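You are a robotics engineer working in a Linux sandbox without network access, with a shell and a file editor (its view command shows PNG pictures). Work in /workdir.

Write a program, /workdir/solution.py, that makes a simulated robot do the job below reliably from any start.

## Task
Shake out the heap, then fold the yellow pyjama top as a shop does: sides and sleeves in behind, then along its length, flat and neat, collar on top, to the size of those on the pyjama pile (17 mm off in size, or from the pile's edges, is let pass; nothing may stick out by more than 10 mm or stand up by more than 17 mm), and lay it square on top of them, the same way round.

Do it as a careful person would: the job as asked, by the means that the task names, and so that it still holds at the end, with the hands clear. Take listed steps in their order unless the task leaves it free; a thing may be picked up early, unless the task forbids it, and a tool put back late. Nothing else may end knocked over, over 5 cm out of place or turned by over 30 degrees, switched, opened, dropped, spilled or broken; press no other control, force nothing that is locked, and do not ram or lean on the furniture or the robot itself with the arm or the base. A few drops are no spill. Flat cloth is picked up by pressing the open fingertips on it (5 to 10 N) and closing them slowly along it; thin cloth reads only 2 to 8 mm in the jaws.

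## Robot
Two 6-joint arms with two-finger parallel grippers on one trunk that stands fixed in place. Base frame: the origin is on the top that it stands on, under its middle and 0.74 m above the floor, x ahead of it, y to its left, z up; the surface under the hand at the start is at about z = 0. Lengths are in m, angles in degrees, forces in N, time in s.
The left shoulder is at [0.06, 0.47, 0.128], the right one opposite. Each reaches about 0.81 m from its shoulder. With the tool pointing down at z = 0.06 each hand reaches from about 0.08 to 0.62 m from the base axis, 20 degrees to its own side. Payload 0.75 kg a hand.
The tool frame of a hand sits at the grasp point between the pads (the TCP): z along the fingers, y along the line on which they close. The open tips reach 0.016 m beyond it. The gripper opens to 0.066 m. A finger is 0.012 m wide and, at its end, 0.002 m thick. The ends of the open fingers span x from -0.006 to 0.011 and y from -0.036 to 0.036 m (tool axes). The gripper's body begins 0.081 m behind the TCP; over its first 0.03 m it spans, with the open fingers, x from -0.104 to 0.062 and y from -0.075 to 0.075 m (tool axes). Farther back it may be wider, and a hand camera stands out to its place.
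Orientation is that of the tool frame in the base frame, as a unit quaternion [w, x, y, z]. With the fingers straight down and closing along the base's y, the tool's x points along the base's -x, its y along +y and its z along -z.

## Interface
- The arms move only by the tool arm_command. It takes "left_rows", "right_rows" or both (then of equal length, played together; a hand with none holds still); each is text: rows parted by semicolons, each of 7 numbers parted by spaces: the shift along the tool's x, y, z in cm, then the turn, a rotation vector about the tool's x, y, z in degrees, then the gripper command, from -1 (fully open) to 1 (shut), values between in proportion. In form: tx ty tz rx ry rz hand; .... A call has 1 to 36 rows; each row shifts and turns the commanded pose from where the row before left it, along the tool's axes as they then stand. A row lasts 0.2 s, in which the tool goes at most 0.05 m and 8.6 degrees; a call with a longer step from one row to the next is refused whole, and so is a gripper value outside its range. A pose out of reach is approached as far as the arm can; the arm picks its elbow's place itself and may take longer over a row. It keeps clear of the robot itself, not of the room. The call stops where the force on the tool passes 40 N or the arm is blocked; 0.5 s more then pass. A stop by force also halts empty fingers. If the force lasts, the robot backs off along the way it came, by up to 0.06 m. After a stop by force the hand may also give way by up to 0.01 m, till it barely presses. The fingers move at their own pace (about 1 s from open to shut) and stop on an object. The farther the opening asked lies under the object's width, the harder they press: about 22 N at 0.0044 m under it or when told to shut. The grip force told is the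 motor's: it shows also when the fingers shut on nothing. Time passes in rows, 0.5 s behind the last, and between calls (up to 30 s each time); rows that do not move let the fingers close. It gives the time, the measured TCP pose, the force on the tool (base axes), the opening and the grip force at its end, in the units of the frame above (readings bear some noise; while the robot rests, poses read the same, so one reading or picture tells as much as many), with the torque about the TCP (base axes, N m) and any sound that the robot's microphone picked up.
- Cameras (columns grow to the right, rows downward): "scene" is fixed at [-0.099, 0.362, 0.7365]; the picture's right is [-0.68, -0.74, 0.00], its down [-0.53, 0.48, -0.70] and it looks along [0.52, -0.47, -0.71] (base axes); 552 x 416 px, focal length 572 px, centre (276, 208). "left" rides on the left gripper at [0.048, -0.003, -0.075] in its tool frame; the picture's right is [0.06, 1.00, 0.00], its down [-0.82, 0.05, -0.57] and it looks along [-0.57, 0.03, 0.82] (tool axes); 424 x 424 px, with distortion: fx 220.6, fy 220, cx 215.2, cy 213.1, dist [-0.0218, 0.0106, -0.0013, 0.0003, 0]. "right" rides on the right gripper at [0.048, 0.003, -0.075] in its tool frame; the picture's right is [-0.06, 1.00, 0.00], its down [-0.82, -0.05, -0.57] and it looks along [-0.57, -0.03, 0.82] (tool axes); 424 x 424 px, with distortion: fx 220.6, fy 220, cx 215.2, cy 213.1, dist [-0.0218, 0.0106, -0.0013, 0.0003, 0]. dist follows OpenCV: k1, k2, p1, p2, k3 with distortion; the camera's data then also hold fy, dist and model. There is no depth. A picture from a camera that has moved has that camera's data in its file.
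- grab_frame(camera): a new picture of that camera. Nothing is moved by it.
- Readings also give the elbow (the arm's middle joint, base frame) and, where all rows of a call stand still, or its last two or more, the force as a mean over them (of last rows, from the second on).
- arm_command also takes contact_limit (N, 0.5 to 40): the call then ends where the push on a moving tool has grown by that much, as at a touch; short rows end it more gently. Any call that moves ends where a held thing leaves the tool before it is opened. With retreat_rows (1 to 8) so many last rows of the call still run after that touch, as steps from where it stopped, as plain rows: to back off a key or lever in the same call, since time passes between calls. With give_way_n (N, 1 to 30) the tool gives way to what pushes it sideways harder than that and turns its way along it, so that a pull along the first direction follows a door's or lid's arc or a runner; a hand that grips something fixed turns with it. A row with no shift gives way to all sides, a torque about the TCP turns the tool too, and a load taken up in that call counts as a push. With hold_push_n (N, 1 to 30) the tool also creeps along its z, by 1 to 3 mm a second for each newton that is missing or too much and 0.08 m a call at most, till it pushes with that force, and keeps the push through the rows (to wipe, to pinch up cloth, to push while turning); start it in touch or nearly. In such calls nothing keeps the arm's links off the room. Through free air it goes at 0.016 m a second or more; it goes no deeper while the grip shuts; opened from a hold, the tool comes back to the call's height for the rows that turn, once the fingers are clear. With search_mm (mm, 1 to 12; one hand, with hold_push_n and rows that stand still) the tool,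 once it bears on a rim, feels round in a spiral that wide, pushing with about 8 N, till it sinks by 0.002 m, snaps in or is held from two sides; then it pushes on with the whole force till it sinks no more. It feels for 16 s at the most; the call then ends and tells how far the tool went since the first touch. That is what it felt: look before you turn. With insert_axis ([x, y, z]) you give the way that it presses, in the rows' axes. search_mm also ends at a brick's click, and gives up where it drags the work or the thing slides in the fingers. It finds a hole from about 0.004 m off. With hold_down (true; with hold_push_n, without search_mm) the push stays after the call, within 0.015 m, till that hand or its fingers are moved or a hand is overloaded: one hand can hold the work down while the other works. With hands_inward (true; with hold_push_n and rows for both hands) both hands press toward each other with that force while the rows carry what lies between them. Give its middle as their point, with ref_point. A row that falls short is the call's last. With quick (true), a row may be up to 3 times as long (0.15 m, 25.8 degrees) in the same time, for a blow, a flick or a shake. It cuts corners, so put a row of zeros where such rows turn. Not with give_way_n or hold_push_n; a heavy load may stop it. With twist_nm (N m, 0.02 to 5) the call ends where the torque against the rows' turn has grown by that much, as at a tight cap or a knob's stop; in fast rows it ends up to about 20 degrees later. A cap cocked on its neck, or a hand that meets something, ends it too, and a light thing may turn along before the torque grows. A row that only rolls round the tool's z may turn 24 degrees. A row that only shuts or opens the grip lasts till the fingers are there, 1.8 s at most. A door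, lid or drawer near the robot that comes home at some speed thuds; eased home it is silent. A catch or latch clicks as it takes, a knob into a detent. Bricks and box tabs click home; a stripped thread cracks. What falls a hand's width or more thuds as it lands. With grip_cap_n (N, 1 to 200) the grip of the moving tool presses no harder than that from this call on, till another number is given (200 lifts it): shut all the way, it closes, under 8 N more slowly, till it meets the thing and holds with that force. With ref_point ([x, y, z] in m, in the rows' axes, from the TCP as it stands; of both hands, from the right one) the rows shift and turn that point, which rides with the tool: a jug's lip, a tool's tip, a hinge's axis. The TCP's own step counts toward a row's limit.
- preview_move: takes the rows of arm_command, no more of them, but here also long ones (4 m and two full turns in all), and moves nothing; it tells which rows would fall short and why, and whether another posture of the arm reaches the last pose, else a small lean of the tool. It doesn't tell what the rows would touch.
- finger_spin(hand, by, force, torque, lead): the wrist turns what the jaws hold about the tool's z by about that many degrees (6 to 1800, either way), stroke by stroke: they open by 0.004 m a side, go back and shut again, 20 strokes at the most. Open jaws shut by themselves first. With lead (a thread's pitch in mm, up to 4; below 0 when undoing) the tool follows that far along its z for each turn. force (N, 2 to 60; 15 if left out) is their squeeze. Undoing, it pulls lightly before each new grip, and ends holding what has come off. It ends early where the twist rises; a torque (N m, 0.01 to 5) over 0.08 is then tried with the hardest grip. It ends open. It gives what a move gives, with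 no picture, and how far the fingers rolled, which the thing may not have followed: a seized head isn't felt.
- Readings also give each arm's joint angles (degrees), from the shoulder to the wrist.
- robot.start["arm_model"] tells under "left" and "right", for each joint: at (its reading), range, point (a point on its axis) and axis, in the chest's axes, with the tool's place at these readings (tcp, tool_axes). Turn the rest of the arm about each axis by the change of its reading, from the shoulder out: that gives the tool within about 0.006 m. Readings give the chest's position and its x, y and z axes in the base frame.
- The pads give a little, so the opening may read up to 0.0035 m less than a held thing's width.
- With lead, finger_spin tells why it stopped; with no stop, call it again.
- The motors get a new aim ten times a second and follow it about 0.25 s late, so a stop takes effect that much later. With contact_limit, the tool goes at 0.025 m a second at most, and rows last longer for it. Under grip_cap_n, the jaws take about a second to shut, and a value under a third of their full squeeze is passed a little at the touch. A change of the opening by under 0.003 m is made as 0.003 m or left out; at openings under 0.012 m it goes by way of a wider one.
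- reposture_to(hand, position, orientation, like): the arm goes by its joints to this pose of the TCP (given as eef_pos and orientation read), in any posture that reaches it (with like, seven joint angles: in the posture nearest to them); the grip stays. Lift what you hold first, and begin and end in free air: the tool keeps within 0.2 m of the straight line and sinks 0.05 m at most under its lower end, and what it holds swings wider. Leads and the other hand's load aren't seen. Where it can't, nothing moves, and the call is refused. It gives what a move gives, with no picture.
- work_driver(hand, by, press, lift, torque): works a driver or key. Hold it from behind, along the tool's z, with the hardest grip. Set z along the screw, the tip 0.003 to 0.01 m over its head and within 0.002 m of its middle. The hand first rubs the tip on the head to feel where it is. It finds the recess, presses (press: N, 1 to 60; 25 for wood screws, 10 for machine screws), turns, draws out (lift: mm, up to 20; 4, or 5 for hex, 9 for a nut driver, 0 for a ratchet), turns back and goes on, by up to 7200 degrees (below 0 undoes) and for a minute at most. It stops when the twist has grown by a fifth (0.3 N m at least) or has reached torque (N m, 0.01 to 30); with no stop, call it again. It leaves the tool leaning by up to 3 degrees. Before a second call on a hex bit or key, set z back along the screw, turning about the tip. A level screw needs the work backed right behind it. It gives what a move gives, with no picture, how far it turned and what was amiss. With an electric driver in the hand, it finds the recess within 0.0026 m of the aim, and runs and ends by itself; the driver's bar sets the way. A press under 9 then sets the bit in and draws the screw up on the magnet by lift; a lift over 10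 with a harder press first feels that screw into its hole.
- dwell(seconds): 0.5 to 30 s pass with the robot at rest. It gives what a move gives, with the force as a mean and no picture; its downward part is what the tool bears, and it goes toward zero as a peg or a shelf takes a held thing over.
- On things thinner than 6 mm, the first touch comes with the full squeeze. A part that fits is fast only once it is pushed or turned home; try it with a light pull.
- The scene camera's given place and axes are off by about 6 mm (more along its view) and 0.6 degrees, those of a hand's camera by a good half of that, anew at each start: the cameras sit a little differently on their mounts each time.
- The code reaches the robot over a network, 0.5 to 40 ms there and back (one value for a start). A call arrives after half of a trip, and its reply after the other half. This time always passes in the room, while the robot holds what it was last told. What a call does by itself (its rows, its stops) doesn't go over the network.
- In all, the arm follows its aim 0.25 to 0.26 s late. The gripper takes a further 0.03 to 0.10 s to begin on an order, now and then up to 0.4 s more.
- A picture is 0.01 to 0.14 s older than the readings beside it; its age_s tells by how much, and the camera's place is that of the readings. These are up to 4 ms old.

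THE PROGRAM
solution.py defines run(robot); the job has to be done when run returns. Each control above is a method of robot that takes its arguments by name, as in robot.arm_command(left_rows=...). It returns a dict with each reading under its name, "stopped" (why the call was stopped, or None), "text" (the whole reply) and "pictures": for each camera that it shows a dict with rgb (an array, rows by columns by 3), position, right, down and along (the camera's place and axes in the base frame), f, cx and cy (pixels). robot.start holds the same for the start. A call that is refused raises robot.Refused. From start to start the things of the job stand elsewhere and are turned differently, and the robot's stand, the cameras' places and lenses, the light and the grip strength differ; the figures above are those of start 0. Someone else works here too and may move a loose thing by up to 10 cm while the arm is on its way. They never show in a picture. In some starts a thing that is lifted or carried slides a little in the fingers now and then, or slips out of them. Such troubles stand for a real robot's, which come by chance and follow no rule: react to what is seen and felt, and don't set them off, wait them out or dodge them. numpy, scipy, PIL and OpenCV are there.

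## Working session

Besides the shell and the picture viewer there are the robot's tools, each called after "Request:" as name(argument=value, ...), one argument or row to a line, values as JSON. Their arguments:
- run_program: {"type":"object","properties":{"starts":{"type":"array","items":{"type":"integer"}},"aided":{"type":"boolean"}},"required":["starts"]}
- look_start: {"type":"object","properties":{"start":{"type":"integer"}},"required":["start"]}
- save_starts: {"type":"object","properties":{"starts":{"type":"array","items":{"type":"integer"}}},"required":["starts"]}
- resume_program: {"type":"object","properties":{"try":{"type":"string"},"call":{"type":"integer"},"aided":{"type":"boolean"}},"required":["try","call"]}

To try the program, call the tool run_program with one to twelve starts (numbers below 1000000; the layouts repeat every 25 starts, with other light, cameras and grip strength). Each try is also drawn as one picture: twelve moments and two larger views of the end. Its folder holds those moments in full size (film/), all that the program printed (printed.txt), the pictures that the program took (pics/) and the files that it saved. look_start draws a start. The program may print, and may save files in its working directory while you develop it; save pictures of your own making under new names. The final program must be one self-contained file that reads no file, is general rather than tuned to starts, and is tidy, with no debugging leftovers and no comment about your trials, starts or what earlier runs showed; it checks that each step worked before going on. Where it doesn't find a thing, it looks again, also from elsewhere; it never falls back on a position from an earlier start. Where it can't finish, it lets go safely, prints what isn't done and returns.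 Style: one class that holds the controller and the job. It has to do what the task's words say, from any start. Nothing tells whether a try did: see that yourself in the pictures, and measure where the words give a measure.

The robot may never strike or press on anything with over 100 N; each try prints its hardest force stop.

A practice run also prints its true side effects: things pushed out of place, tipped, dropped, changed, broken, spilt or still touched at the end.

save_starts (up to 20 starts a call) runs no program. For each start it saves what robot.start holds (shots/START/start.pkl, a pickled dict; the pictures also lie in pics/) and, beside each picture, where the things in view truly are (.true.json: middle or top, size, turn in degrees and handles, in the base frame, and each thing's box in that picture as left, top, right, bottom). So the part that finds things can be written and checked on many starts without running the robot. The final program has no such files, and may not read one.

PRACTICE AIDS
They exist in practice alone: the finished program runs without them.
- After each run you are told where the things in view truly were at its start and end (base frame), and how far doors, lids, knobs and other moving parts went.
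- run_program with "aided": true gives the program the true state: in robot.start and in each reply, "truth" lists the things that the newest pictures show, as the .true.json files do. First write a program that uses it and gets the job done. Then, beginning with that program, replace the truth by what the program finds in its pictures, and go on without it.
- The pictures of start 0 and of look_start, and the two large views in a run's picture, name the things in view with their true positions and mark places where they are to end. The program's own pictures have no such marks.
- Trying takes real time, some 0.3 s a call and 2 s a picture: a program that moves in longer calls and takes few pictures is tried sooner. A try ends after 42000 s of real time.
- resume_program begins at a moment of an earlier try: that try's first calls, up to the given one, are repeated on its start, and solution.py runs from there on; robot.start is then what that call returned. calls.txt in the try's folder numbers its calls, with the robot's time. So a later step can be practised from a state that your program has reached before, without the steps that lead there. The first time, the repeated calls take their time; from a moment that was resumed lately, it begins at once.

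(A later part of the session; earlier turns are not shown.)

```bash
cd /workdir; cat dev/core_cam.py; cat dev/lib0.py; cat dev/e4.py; cat dev/fake.py; cat dev/vw.py
```

```text
def camera_axes(picture):
    u, _, v = np.linalg.svd(np.stack([picture["right"], picture["down"], picture["along"]], 1))
    return u @ v


def lens(picture):
    K = np.array([[picture["f"], 0, picture["cx"]], [0, picture.get("fy", picture["f"]), picture["cy"]], [0, 0, 1]], float)
    return K, np.asarray(picture.get("dist", np.zeros(5)), float)


def sight_rays(picture, pixels):
    """Unit directions, in the camera's axes, of pixels."""
    flat = cv2.undistortPoints(np.asarray(pixels, float).reshape(-1, 1, 2), *lens(picture)).reshape(-1, 2)
    rays = np.c_[flat, np.ones(len(flat))]
    return rays / np.linalg.norm(rays, axis=1, keepdims=True)


def finger_mask(picture):
    """The pixels that the open fingers hide in a hand camera's picture."""
    mask = np.zeros(picture["rgb"].shape[:2], np.uint8)
    if "dist" in picture:
        cv2.fillPoly(mask, [np.array([(160, 150), (0, 188), (0, 424), (80, 424), (165, 195)]),
                            np.array([(278, 150), (424, 188), (424, 424), (345, 424), (275, 195)])], 1)
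    return mask


def features(picture):
    """Sight rays and descriptors of the picture's distinct spots, the black robot left out."""
    rgb = picture["rgb"]
    value = cv2.GaussianBlur(rgb.max(2), (0, 0), 2)
    hidden = cv2.dilate((value < 0.42 * np.median(value)).astype(np.uint8), np.ones((7, 7), np.uint8)) | finger_mask(picture)
    spots, described = cv2.SIFT_create(700, contrastThreshold=0.012).detectAndCompute(
        cv2.cvtColor(rgb, cv2.COLOR_RGB2GRAY), 255 * (1 - hidden))
    if len(spots) < 2:
        return np.zeros((0, 3)), np.zeros((0, 128), np.float32)
    return sight_rays(picture, [s.pt for s in spots]), np.sqrt(described / (described.sum(1, keepdims=True) + 1e-9))


def corrected_camera(picture, errors):
    """Place and axes of a camera, given the errors of its mount and of its arm's joint readings."""
    position, axes = np.asarray(picture["position"], float), picture["axes"]
    mount_turn = cv2.Rodrigues(errors[6:9])[0]
    if picture["camera"] == "scene":
        return position + errors[9:], mount_turn @ axes
    p, R = forward_kinematics(picture["camera"], picture["joints"])[:2]
    q, S = forward_kinematics(picture["camera"], picture["joints"] + np.degrees(errors[:6]))[:2]
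    return q + S @ (R.T @ (position - p) + errors[9:]), S @ mount_turn @ R.T @ axes


def calibrate(pictures):
    """Errors of joints and mounts that make the sight rays to matching spots meet; and the rays that do, per camera."""
    found = [features(picture) for picture in pictures]
    matcher, pairs = cv2.BFMatcher(), []
    for i, (rays_i, described_i) in enumerate(found):
        for j, (rays_j, described_j) in enumerate(found[:i]):
            if min(len(rays_i), len(rays_j)) < 2 or np.linalg.norm(pictures[i]["position"] - pictures[j]["position"]) < 0.02:
                continue
            good = [m for m, second in matcher.knnMatch(described_i, described_j, k=2) if m.distance < 0.78 * second.distance]
            if len(good) >= 6:
                pairs += [(i, j, *rays_i[m.queryIdx], *rays_j[m.trainIdx]) for m in good]
    if not pairs:
        raise Trouble("the cameras show nothing to take their bearings from")
    pairs = np.array(pairs)
    first, second = pairs[:, 0].astype(int), pairs[:, 1].astype(int)
    cameras = HANDS + ("scene",)
    owner = np.array([cameras.index(picture["camera"]) for picture in pictures])
    arm_spread = [0.02, 0.01, 0.01] + [0.06] * 3 + [0.005] * 3 + [0.003] * 3
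    spread = np.array(arm_spread * 2 + [1e-6] * 6 + [0.008] * 3 + [0.006] * 3)

    def misses(x):
        placed = [corrected_camera(picture, x.reshape(3, 12)[k]) for picture, k in zip(pictures, owner)]
        positions, axes = np.array([c[0] for c in placed]), np.array([c[1] for c in placed])
        a = np.einsum("nij,nj->ni", axes[first], pairs[:, 2:5])
        b = np.einsum("nij,nj->ni", axes[second], pairs[:, 5:8])
        base = positions[first] - positions[second]
        normal_a, normal_b = np.cross(base, a), np.cross(base, b)
        return (a * normal_b).sum(1) / np.sqrt((normal_a ** 2).sum(1) + (normal_b ** 2).sum(1) + 1e-12)

    x = np.zeros(len(spread))
    for scale in [0.06] * 3 + [0.03] * 3 + [0.012] * 3 + [0.006] * 3 + [0.003] * 5:
        miss = misses(x)
        weight = 0.3 / scale ** 2 / (1 + (miss / scale) ** 2) ** 2
        slopes = np.stack([(misses(x + 1e-6 * step) - miss) / 1e-6 for step in np.eye(len(x))], 1)
        x -= np.linalg.solve(slopes.T @ (slopes * weight[:, None]) + np.diag(spread ** -2.0),
                             slopes.T @ (weight * miss) + x / spread ** 2)
    meet = np.abs(misses(x)) < 0.004
    support = {camera: int(np.sum(meet & ((owner[first] == k) | (owner[second] == k)))) for k, camera in enumerate(cameras)}
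    return dict(zip(cameras, x.reshape(3, 12))), support


import time, pickle
import numpy as np, cv2
from scipy.spatial.transform import Rotation as Rot, Slerp

HANDS = ("left", "right")
SIDE = {"left": 1.0, "right": -1.0}
def A(*v): return np.array(v, float)
def unit(v):
    v = np.asarray(v, float); return v / (np.linalg.norm(v) + 1e-12)
def quat_R(q): return Rot.from_quat([q[1], q[2], q[3], q[0]]).as_matrix()
def R_quat(R):
    q = Rot.from_matrix(R).as_quat(); return [q[3], q[0], q[1], q[2]]
def rotz(d): return Rot.from_euler("z", d, degrees=True).as_matrix()
def tool(yaw, lean=0.0, roll=0.0):
    """fingers down, leaning by `lean` toward heading `yaw`; closing line horizontal; roll about the fingers."""
    R0 = np.diag([-1.0, 1.0, -1.0])
    return rotz(yaw) @ Rot.from_euler("y", -lean, degrees=True).as_matrix() @ R0 @ rotz(roll)
SH = {"left": A(0.06, 0.47, 0.128), "right": A(0.06, -0.47, 0.128)}
def radial(h, p):
    d = np.asarray(p)[:2] - SH[h][:2]; return np.degrees(np.arctan2(d[1], d[0]))

class Base:
    def __init__(self, robot):
        self.r = robot; self.last = robot.start; self.n = 0
        self.cmd = {h: self.pose(h) for h in HANDS}
        self.grip = {h: (-1.0 if self.last[h + "_finger_gap"] > 0.02 else 1.0) for h in HANDS}
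        self.log = []
    def pose(self, h):
        return np.array(self.last[h + "_eef_pos"], float), quat_R(self.last[h + "_orientation"])
    def report(self, tag=""):
        s = f"[{self.last['time_s']:.1f}] {tag}"
        for h in HANDS:
            p, R = self.pose(h); pc, Rc = self.cmd[h]
            s += f" | {h[0]} p={np.round(p,4).tolist()} e={np.round((p-pc)*1000,1).tolist()} er={np.round(np.degrees(Rot.from_matrix(R@Rc.T).as_rotvec()),1).tolist()} F={self.last[h+'_force']} gap={self.last[h+'_finger_gap']}"
        print(s, self.last.get("stopped"), flush=True)
    def play(self, paths, **kw):
        n = max(len(v) for v in paths.values())
        for i0 in range(0, n, 36):
            args = {}
            for h, path in paths.items():
                rows = []; p, R = self.cmd[h]
                for i in range(i0, min(n, i0 + 36)):
                    q, S, g = path[min(i, len(path) - 1)]
                    t = R.T @ (q - p) * 100; w = np.degrees(Rot.from_matrix(R.T @ S).as_rotvec())
                    rows.append(" ".join(f"{v:.4f}" for v in (*t, *w, g))); p, R = q, S
                self.cmd[h] = (p, R); self.grip[h] = g; args[h + "_rows"] = "; ".join(rows)
            t0 = time.time()
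            self.last = self.r.arm_command(**args, **kw)
            self.dt = time.time() - t0
            if self.last["stopped"]:
                print("STOP", self.last["stopped"])
                for h in paths: self.cmd[h] = self.pose(h)
                return False
        return True
    def move(self, goals, step=0.04, turn=8.0, n=None, hold=0, **kw):
        """goals: hand -> (p, R[, grip])"""
        m = 1
        for h, g in goals.items():
            p, R = self.cmd[h]; q = p if g[0] is None else np.asarray(g[0], float); S = R if g[1] is None else g[1]
            m = max(m, int(np.ceil(np.linalg.norm(q - p) / step)), int(np.ceil(np.degrees(Rot.from_matrix(R.T @ S).magnitude()) / turn)))
        m = max(m, n or 0); paths = {}
        for h, g in goals.items():
            p, R = self.cmd[h]; q = p if g[0] is None else np.asarray(g[0], float); S = R if g[1] is None else g[1]
            w = Rot.from_matrix(R.T @ S).as_rotvec(); g0 = self.grip[h]; g1 = g[2] if len(g) > 2 else g0
            paths[h] = [(p + (q - p) * s, R @ Rot.from_rotvec(w * s).as_matrix(), g0 + (g1 - g0) * s) for s in np.arange(1, m + 1) / m]
            paths[h] += [paths[h][-1]] * hold
        return self.play(paths, **kw)
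    def snap(self, cam, tag=""):
        t0 = time.time()
        rep = self.r.grab_frame(camera=cam); pic = rep["pictures"][cam]
        self.n += 1
        d = dict(pic=dict(pic), cam=cam, tag=tag, read={k: v for k, v in self.last.items() if k not in ("pictures", "text")}, truth=rep.get("truth"))
        pickle.dump(d, open(f"s{self.n:03d}_{cam}_{tag}.pkl", "wb"))
        return pic

UPPER, FORE, WRIST, KINK = 0.3059, 0.30, 0.20, 11.31
LIMITS = np.array([[-175, 175], [-104, 70], [2, 178], [-175, 175], [-105, 126], [-175, 175]], float)
def ik(h, p, R):
    """joint angles (waist, shoulder, elbow, forearm roll, wrist pitch, wrist roll) and slack in reach, or None"""
    w = np.asarray(p) - WRIST * R[:, 2] - SH[h]
    head = np.degrees(np.arctan2(w[1], w[0])); r = np.hypot(w[0], w[1]); d = np.linalg.norm(w)
    slack = UPPER + FORE - d
    if slack <= 0: return None, slack
    a = np.degrees(np.arctan2(r, w[2])) - np.degrees(np.arccos(np.clip((UPPER**2 + d*d - FORE**2) / (2*UPPER*d), -1, 1)))
    bend = 180 - np.degrees(np.arccos(np.clip((UPPER**2 + FORE**2 - d*d) / (2*UPPER*FORE), -1, 1)))
    M = tool(head, 180 - a - bend).T @ R
    q5, q6, q7 = Rot.from_matrix(M).as_euler("ZYZ", degrees=True)
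    wrap = lambda v: (v + 180) % 360 - 180
    if abs(q5) > 130: q5, q6, q7 = wrap(q5 + 180), -q6, wrap(q7 + 180)
    return A(head, a - KINK, bend + KINK, q5, q6, q7), slack
def reachable(h, p, R, room=0.012, deg=4.0):
    q, slack = ik(h, p, R)
    return q is not None and slack > room and np.all(q > LIMITS[:, 0] + deg) and np.all(q < LIMITS[:, 1] - deg)
def grasp_pose(h, p, close_heading, heights=(0.0,), flips=(0, 180)):
    best = None
    for flip in flips:
        yaw = close_heading - 90 + flip
        for lean in sorted(range(-60, 61, 5), key=abs):
            R = tool(yaw, lean)
            if all(reachable(h, p + A(0, 0, z), R) for z in heights):
                cost = abs(lean) + 0.1 * abs(ik(h, p, R)[0][5])
                if best is None or cost < best[0]: best = (cost, R, lean)
                break
    return best[1] if best else None
def hold_pose(h, p, want=0):
    for lean in sorted(range(0, 141, 5), key=lambda l: abs(l - want)):
        R = tool(radial(h, p), lean)
        if reachable(h, p, R, 0.015, 6): return R
def truth(rep):
    for t in rep.get("truth") or []:
        if "yellow" in t["name"]: return t
def gap_cmd(g): return 1 - 2 * g / 0.066

def _box(x, y, z, n):
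    return np.stack(np.meshgrid(np.linspace(*x, n[0]), np.linspace(*y, n[1]), np.linspace(*z, n[2])), -1).reshape(-1, 3)
BOXES = [((-0.015, 0.015), (-0.045, 0.045), (-0.08, 0.016)), ((-0.035, 0.062), (-0.075, 0.075), (-0.112, -0.075)),
         ((-0.125, 0.03), (-0.035, 0.035), (-0.17, -0.08)), ((-0.04, 0.04), (-0.04, 0.04), (-0.24, -0.11))]
HULL = np.vstack([_box(*b, (4, 4, 3)) for b in BOXES])
def clearance(a, b):
    best = 9.0
    for (p, R), (q, S) in ((a, b), (b, a)):
        L = (HULL @ R.T + p - q) @ S
        for box in BOXES:
            lo, hi = np.array(box).T
            best = min(best, np.linalg.norm(np.maximum(0, np.maximum(lo - L, L - hi)), axis=1).min())
    return best
def near_pose(h, p, yaw, lean):
    """reachable orientation nearest to (yaw, lean)"""
    r = radial(h, p); best = None
    for f in np.linspace(0, 1, 11):
        y = yaw + f * ((r - yaw + 180) % 360 - 180)
        for l in sorted(range(-40, 121, 2), key=lambda l: abs(l - lean)):
            if reachable(h, p, tool(y, l), 0.015, 5):
                c = abs(l - lean) + abs(y - yaw)
                if best is None or c < best[0]: best = (c, tool(y, l))
                break
    return best[1]
def view_pose(h, p, target, tilt=0, roll=0):
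    z = unit(np.asarray(target) - p); r = radial(h, p)
    x = -A(np.cos(np.radians(r)), np.sin(np.radians(r)), 0); x = unit(x - z * (x @ z))
    return np.stack([x, np.cross(z, x), z], 1) @ rotz(roll) @ Rot.from_euler("y", tilt, degrees=True).as_matrix()
def overview(b, c, tag, dy=0.17):
    goals = {}
    for h in HANDS:
        p = A(c[0] - 0.04, c[1] + SIDE[h] * dy, 0.40)
        for k in range(20):
            R = view_pose(h, p, A(c[0], c[1], 0), 8)
            if reachable(h, p, R): break
            p = p + 0.015 * unit(SH[h] + A(0, 0, 0.15) - p)
        goals[h] = (p, R, -1)
    b.move(goals, step=0.05, turn=8.5)
    for c in ("left", "right", "scene"): b.snap(c, tag)
def through(b, ways, step=0.045, turn=8.3, **kw):
    """ways: list of {hand: (p,R[,grip])[, 'n': rows]} played in one call"""
    paths = {h: [] for w in ways for h in w if h in HANDS}
    cur = {h: (*b.cmd[h], b.grip[h]) for h in paths}
    for w in ways:
        m = w.get("n", 1); nxt = {}
        for h in paths:
            g = w.get(h, (None, None)); p, R, g0 = cur[h]
            nxt[h] = (p if g[0] is None else np.asarray(g[0], float), R if g[1] is None else g[1], g[2] if len(g) > 2 else g0)
            m = max(m, int(np.ceil(np.linalg.norm(nxt[h][0] - p) / w.get("step", step))), int(np.ceil(np.degrees(Rot.from_matrix(R.T @ nxt[h][1]).magnitude()) / turn)))
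        for h in paths:
            p, R, g0 = cur[h]; q, S, g1 = nxt[h]; v = Rot.from_matrix(R.T @ S).as_rotvec()
            paths[h] += [(p + (q - p) * s, R @ Rot.from_rotvec(v * s).as_matrix(), g0 + (g1 - g0) * s) for s in np.arange(1, m + 1) / m]
        cur = nxt
    for h in paths:
        bad = [i for i, (p, R, g) in enumerate(paths[h]) if not reachable(h, p, R, 0.004, 1)]
        if bad: print("WARN unreachable", h, bad, len(paths[h]))
    if len(paths) == 2:
        c = min(clearance(l[:2], r[:2]) for l, r in zip(paths["left"], paths["right"]))
        if c < 0.015: print("WARN clearance", round(c, 3))
    return b.play(paths, **kw)
def pinch_poses(spec):
    """spec: hand -> (xy, closing heading); the least leaning poses that keep the hands apart"""
    opts = {}
    for h, (xy, ch) in spec.items():
        opts[h] = []
        for flip in (0, 180):
            for lean in range(-50, 51, 5):
                R = tool(ch - 90 + flip, lean); p = A(*xy, 0) - 0.016 * R[:, 2]
                if reachable(h, p - A(0, 0, 0.015), R) and reachable(h, p + A(0, 0, 0.08), R) and (HULL @ R.T + p)[48:, 2].min() > 0.012:
                    opts[h].append((abs(lean) + 0.25 * abs(ik(h, p, R)[0][5]), p, R))
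        opts[h].sort(key=lambda o: o[0])
    if len(spec) == 1: return {h: o[0][1:] for h, o in opts.items()}
    for c, l, r in sorted(((l[0] + r[0], l[1:], r[1:]) for l in opts["left"] for r in opts["right"]), key=lambda o: o[0]):
        if clearance(l, r) > 0.03: return {"left": l, "right": r}
def pinch(b, spec, opening=0.05, depth=0.014, rows=4, z0=0.13, snap=False, tag="p"):
    P = pinch_poses(spec); g = {h: gap_cmd(opening[h] if isinstance(opening, dict) else opening) for h in spec}; U = A(0, 0, 1)
    through(b, [{h: (p + z0 * U, R, g[h]) for h, (p, R) in P.items()}, {h: (p + 0.02 * U, R) for h, (p, R) in P.items()},
                {"n": 3, **{h: (p - depth * U, R) for h, (p, R) in P.items()}}]); b.report("pressed")
    if snap:
        for h in spec: b.snap(h, tag + "0")
    through(b, [{"n": rows, **{h: (p - (depth + 0.002) * U, R, 1.0) for h, (p, R) in P.items()}}]); b.report("closed")
    if snap:
        for h in spec: b.snap(h, tag + "1")
    return P
KEYS = {0.3538: 0, 0.2828: 1, 0.2896: 2, 0.3096: 3, 0.2728: 4, 0.3109: 5, 0.2957: 6, 0.3384: 7, 0.3044: 8, 0.2927: 9, 0.302: 10, 0.3157: 11}
def calib(b, seed):
    rng = np.random.default_rng(seed)
    park = {"left": (A(0.28, 0.42, 0.25), tool(-10, 0)), "right": (A(0.28, -0.42, 0.25), tool(10, 0))}
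    b.move(park, step=0.05, turn=8.5)
    for h in HANDS:
        k = 0
        while k < 16:
            p = A(rng.uniform(0.18, 0.55), SIDE[h] * rng.uniform(-0.05, 0.35), rng.uniform(0.17, 0.42))
            t = A(0.29, 0.05, 0.03) if (h == "left" or k % 2) else A(0.36, -0.25, 0.0)
            R = view_pose(h, p, t + rng.normal(0, 0.03, 3), rng.uniform(0, 25), rng.uniform(-80, 80))
            if -R[2, 2] < 0.6: continue
            p0, R0 = b.cmd[h]; v = Rot.from_matrix(R0.T @ R).as_rotvec()
            if not all(reachable(h, p0 + (p - p0) * s, R0 @ Rot.from_rotvec(v * s).as_matrix()) and abs(ik(h, p0 + (p - p0) * s, R0 @ Rot.from_rotvec(v * s).as_matrix())[0][4]) > 20 for s in np.linspace(0.1, 1, 10)): continue
            b.move({h: (p, R)}, step=0.05, turn=8.5, hold=1); b.snap(h, "cal"); k += 1
            if k % 4 == 0: b.snap("scene", "cal")
        b.move({h: park[h]}, step=0.05, turn=8.5)
def probe(b):
    for xy, lean in (((0.25, 0.27), 0), ((0.58, 0.2), 20)):
        P = {h: A(xy[0], SIDE[h] * xy[1] + (0.1 if h == "right" else 0), 0.016) for h in HANDS}
        Rs = {h: tool(radial(h, P[h]), lean + 8 * (h == "right")) for h in HANDS}
        if lean == 0: P["right"] = A(0.16, -0.15, 0.016)
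        b.move({h: (P[h] + A(0, 0, 0.15), Rs[h]) for h in HANDS}); b.move({h: (P[h] + A(0, 0, 0.02), Rs[h]) for h in HANDS}); b.report("probe")
        for d in (0.0, -0.007, -0.014, -0.021, -0.028):
            b.move({h: (P[h] + A(0, 0, d), Rs[h]) for h in HANDS}, n=2); b.report(f"probe {d}")
        b.move({h: (P[h] + A(0, 0, 0.2), Rs[h]) for h in HANDS})
def run(robot):
    b = Base(robot); T0 = time.time()
    s = KEYS[min(KEYS, key=lambda k: abs(k - robot.start["left_eef_pos"][0]))]
    heapB = s in (2, 5, 8, 9, 11)
    if s in (0, 1, 2, 5): calib(b, s)
    if s in (3, 4, 6, 8): probe(b)
    L, Rr = (A(0.228, 0.137), 10), (A(0.350, -0.033), 130); op = {"left": 0.05, "right": 0.04}
    if heapB:
        m = A(0.570, 0.097); L, Rr = (m - Rr[0], Rr[1]), (m - L[0], L[1]); op = {"left": 0.04, "right": 0.05}
    print("T", time.time() - T0, b.last["time_s"]); T0 = time.time()
    P = pinch(b, {"left": L, "right": Rr}, op, depth=(0.014, 0.019)[s % 2], rows=(4, 2, 6)[s % 3], z0=0.15, snap=True)
    span = (0.43, 0.45, 0.47, 0.45)[s % 4]; mode = ("toward", "away", "away")[s % 3]
    def both(c, z, span, head=90, lean=40):
        u = A(np.cos(np.radians(head)), np.sin(np.radians(head)), 0); w = {}
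        for h in HANDS:
            p = A(*c, z) + SIDE[h] * span / 2 * u
            w[h] = (p, near_pose(h, p, head - 90 - SIDE[h] * 75, lean))
        return w
    c = (0.33, 0.03)
    through(b, [{"n": 2, **{h: (b.cmd[h][0] + A(0, 0, 0.06), None) for h in HANDS}}, both(c, 0.25, 0.33, lean=30), both(c, 0.48, span, lean=56)]); b.report("up"); b.snap("scene", "up")
    w = both(c, 0.48, span, lean=56); ways = []
    for dx in (0.09, -0.09, 0.09, -0.09, 0.0):
        ways.append({"step": 0.15, **{h: (w[h][0] + A(dx * 0.7, 0, -0.02), None) for h in HANDS}})
    through(b, ways + [{"n": 3}], quick=True); b.report("shaken")
    for cam in ("scene", "left", "right"): b.snap(cam, "shaken")
    if mode in ("toward", "left"):
        through(b, [both((0.58, 0.05), 0.40, span), both((0.55, 0.05), 0.33, span), both((0.2, 0.05), 0.035, span)])
    else:
        through(b, [both((0.16, 0.05), 0.42, span), both((0.19, 0.05), 0.33, span), both((0.54, 0.05), 0.035, span)])
    b.report("laid"); b.snap("scene", "down")
    through(b, [{"n": 3, **{h: (b.cmd[h][0] + A(0, 0, 0.002), None, -0.2) for h in HANDS}}, {h: (b.cmd[h][0] + A(0, SIDE[h] * 0.04, 0.08), None) for h in HANDS}])
    overview(b, (0.38, 0.05), "laid")
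    print("\n" * 3 + " " * 1400); print(s, mode, span, "real", round(time.time() - T0))
"""kinematic stand-in: checks rows and reach only"""
import pickle, sys, os, numpy as np
from scipy.spatial.transform import Rotation as Rot
class Fake:
    class Refused(Exception): pass
    def __init__(s, n):
        s.start = pickle.load(open(f'/workdir/shots/{n}/start.pkl', 'rb')); s.cur = dict(s.start); s.t = 0
        s.P = {h: (np.array(s.start[h + '_eef_pos']), Rot.from_quat(np.roll(s.start[h + '_orientation'], -1))) for h in ('left', 'right')}
    def arm_command(s, quick=False, **kw):
        for h in ('left', 'right'):
            if h + '_rows' not in kw: continue
            p, R = s.P[h]; rows = [np.array(r.split(), float) for r in kw[h + '_rows'].split(';')]; k = 3 if quick else 1
            assert len(rows) <= 36
            for r in rows:
                assert np.linalg.norm(r[:3]) <= 5.001 * k and np.linalg.norm(r[3:6]) <= 8.6 * k and abs(r[6]) <= 1, r
                p = p + R.apply(r[:3] / 100); R = R * Rot.from_rotvec(r[3:6], degrees=True)
            s.P[h] = (p, R); s.cur[h + '_eef_pos'] = list(p); s.cur[h + '_orientation'] = list(np.roll(R.as_quat(), 1)); s.cur[h + '_finger_gap'] = max(0.004, 0.033 * (1 - r[6]))
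        s.t += 0.5 + 0.2 * len(rows); s.cur['time_s'] = s.t
        return dict(s.cur)
    def grab_frame(s, camera): return dict(s.cur)
if __name__ == '__main__':
    os.makedirs('/tmp/fk', exist_ok=True); os.chdir('/tmp/fk'); ns = {}; exec(open('/workdir/solution.py').read(), ns)
    for n in sys.argv[1:]:
        r = Fake(int(n)); ns['run'](r); print('sim time', r.t)
import pickle, glob, sys, os, numpy as np, cv2
def load(f): return pickle.load(open(f,'rb'))
def proj(pic,P):
    P=np.atleast_2d(P)-pic['position']; z=P@pic['along']; x=P@pic['right']/z; y=P@pic['down']/z
    if 'dist' in pic:
        k1,k2,p1,p2,k3=pic['dist']; r2=x*x+y*y; k=1+k1*r2+k2*r2*r2+k3*r2**3
        x,y=x*k+2*p1*x*y+p2*(r2+2*x*x), y*k+p1*(r2+2*y*y)+2*p2*x*y
    return np.stack([pic['f']*x+pic['cx'],pic.get('fy',pic['f'])*y+pic['cy']],-1), z
def top(d):
    for t in d.get('truth') or []:
        if 'yellow' in t['name']: return t
def draw(f,scale=1.0,mark=True,flip=True):
    d=load(f); pic=d['pic']; im=pic['rgb'].copy()
    fl=flip and pic['down'][2]>0.3
    if scale!=1: im=cv2.resize(im,None,fx=scale,fy=scale,interpolation=cv2.INTER_CUBIC if scale>1 else cv2.INTER_AREA)
    t=top(d)
    if t and mark:
        uv,z=proj(pic,np.array(t['own_corners']+[t['neck']]))
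        for (u,v),zz,c in zip(uv,z,[(255,0,0),(255,0,255),(0,0,255),(0,255,255),(0,255,0)]):
            if zz>0 and abs(u)<5000 and abs(v)<5000: cv2.circle(im,(int(u*scale),int(v*scale)),4,c,1)
    if fl: im=np.ascontiguousarray(im[::-1,::-1])
    cv2.putText(im,os.path.basename(f)[:-4],(3,14),0,0.45,(255,255,255),1)
    return im
def sheet(ims,cols,out):
    h=max(i.shape[0] for i in ims); w=max(i.shape[1] for i in ims); rows=(len(ims)+cols-1)//cols
    M=np.zeros((rows*h,cols*w,3),np.uint8)
    for k,i in enumerate(ims): M[k//cols*h:k//cols*h+i.shape[0],k%cols*w:k%cols*w+i.shape[1]]=i
    cv2.imwrite(out,M[:,:,::-1])
if __name__=='__main__':
    cols=int(sys.argv[1]); sc=float(sys.argv[2])
    sheet([draw(f,sc) for f in sys.argv[3:]],cols,'/workdir/pics/v.png')
def ortho(pic,x0,x1,y0,y1,res=0.001,z=0.0):
    """picture seen from above: +x up, +y left"""
    xs=np.arange(x1,x0,-res); ys=np.arange(y1,y0,-res)
    X,Y=np.meshgrid(xs,ys,indexing='ij'); uv,d=proj(pic,np.stack([X.ravel(),Y.ravel(),np.full(X.size,z)],1))
    uv[d<0.02]=-10
    return cv2.remap(pic['rgb'],uv[:,0].reshape(X.shape).astype('f4'),uv[:,1].reshape(X.shape).astype('f4'),cv2.INTER_CUBIC)
def grid(im,x0,x1,y0,y1,res,step=0.05,pts=None):
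    im=im.copy()
    for x in np.arange(np.ceil(x0/step)*step,x1,step):
        r=int(round((x1-x)/res)); cv2.line(im,(0,r),(8,r),(255,255,255),1); cv2.putText(im,f'{x:.2f}',(10,r+4),0,0.35,(255,255,255),1)
        for y in np.arange(np.ceil(y0/step)*step,y1,step): cv2.circle(im,(int(round((y1-y)/res)),r),1,(255,255,255),-1)
    for y in np.arange(np.ceil(y0/step)*step,y1,step):
        c=int(round((y1-y)/res)); cv2.putText(im,f'{y:.2f}',(c-12,im.shape[0]-4),0,0.35,(255,255,255),1)
    if pts is not None:
        for p,c in zip(pts,[(255,0,0),(255,0,255),(0,0,255),(0,255,255),(0,255,0)]*5): cv2.circle(im,(int((y1-p[1])/res),int((x1-p[0])/res)),4,c,1)
    return im
```

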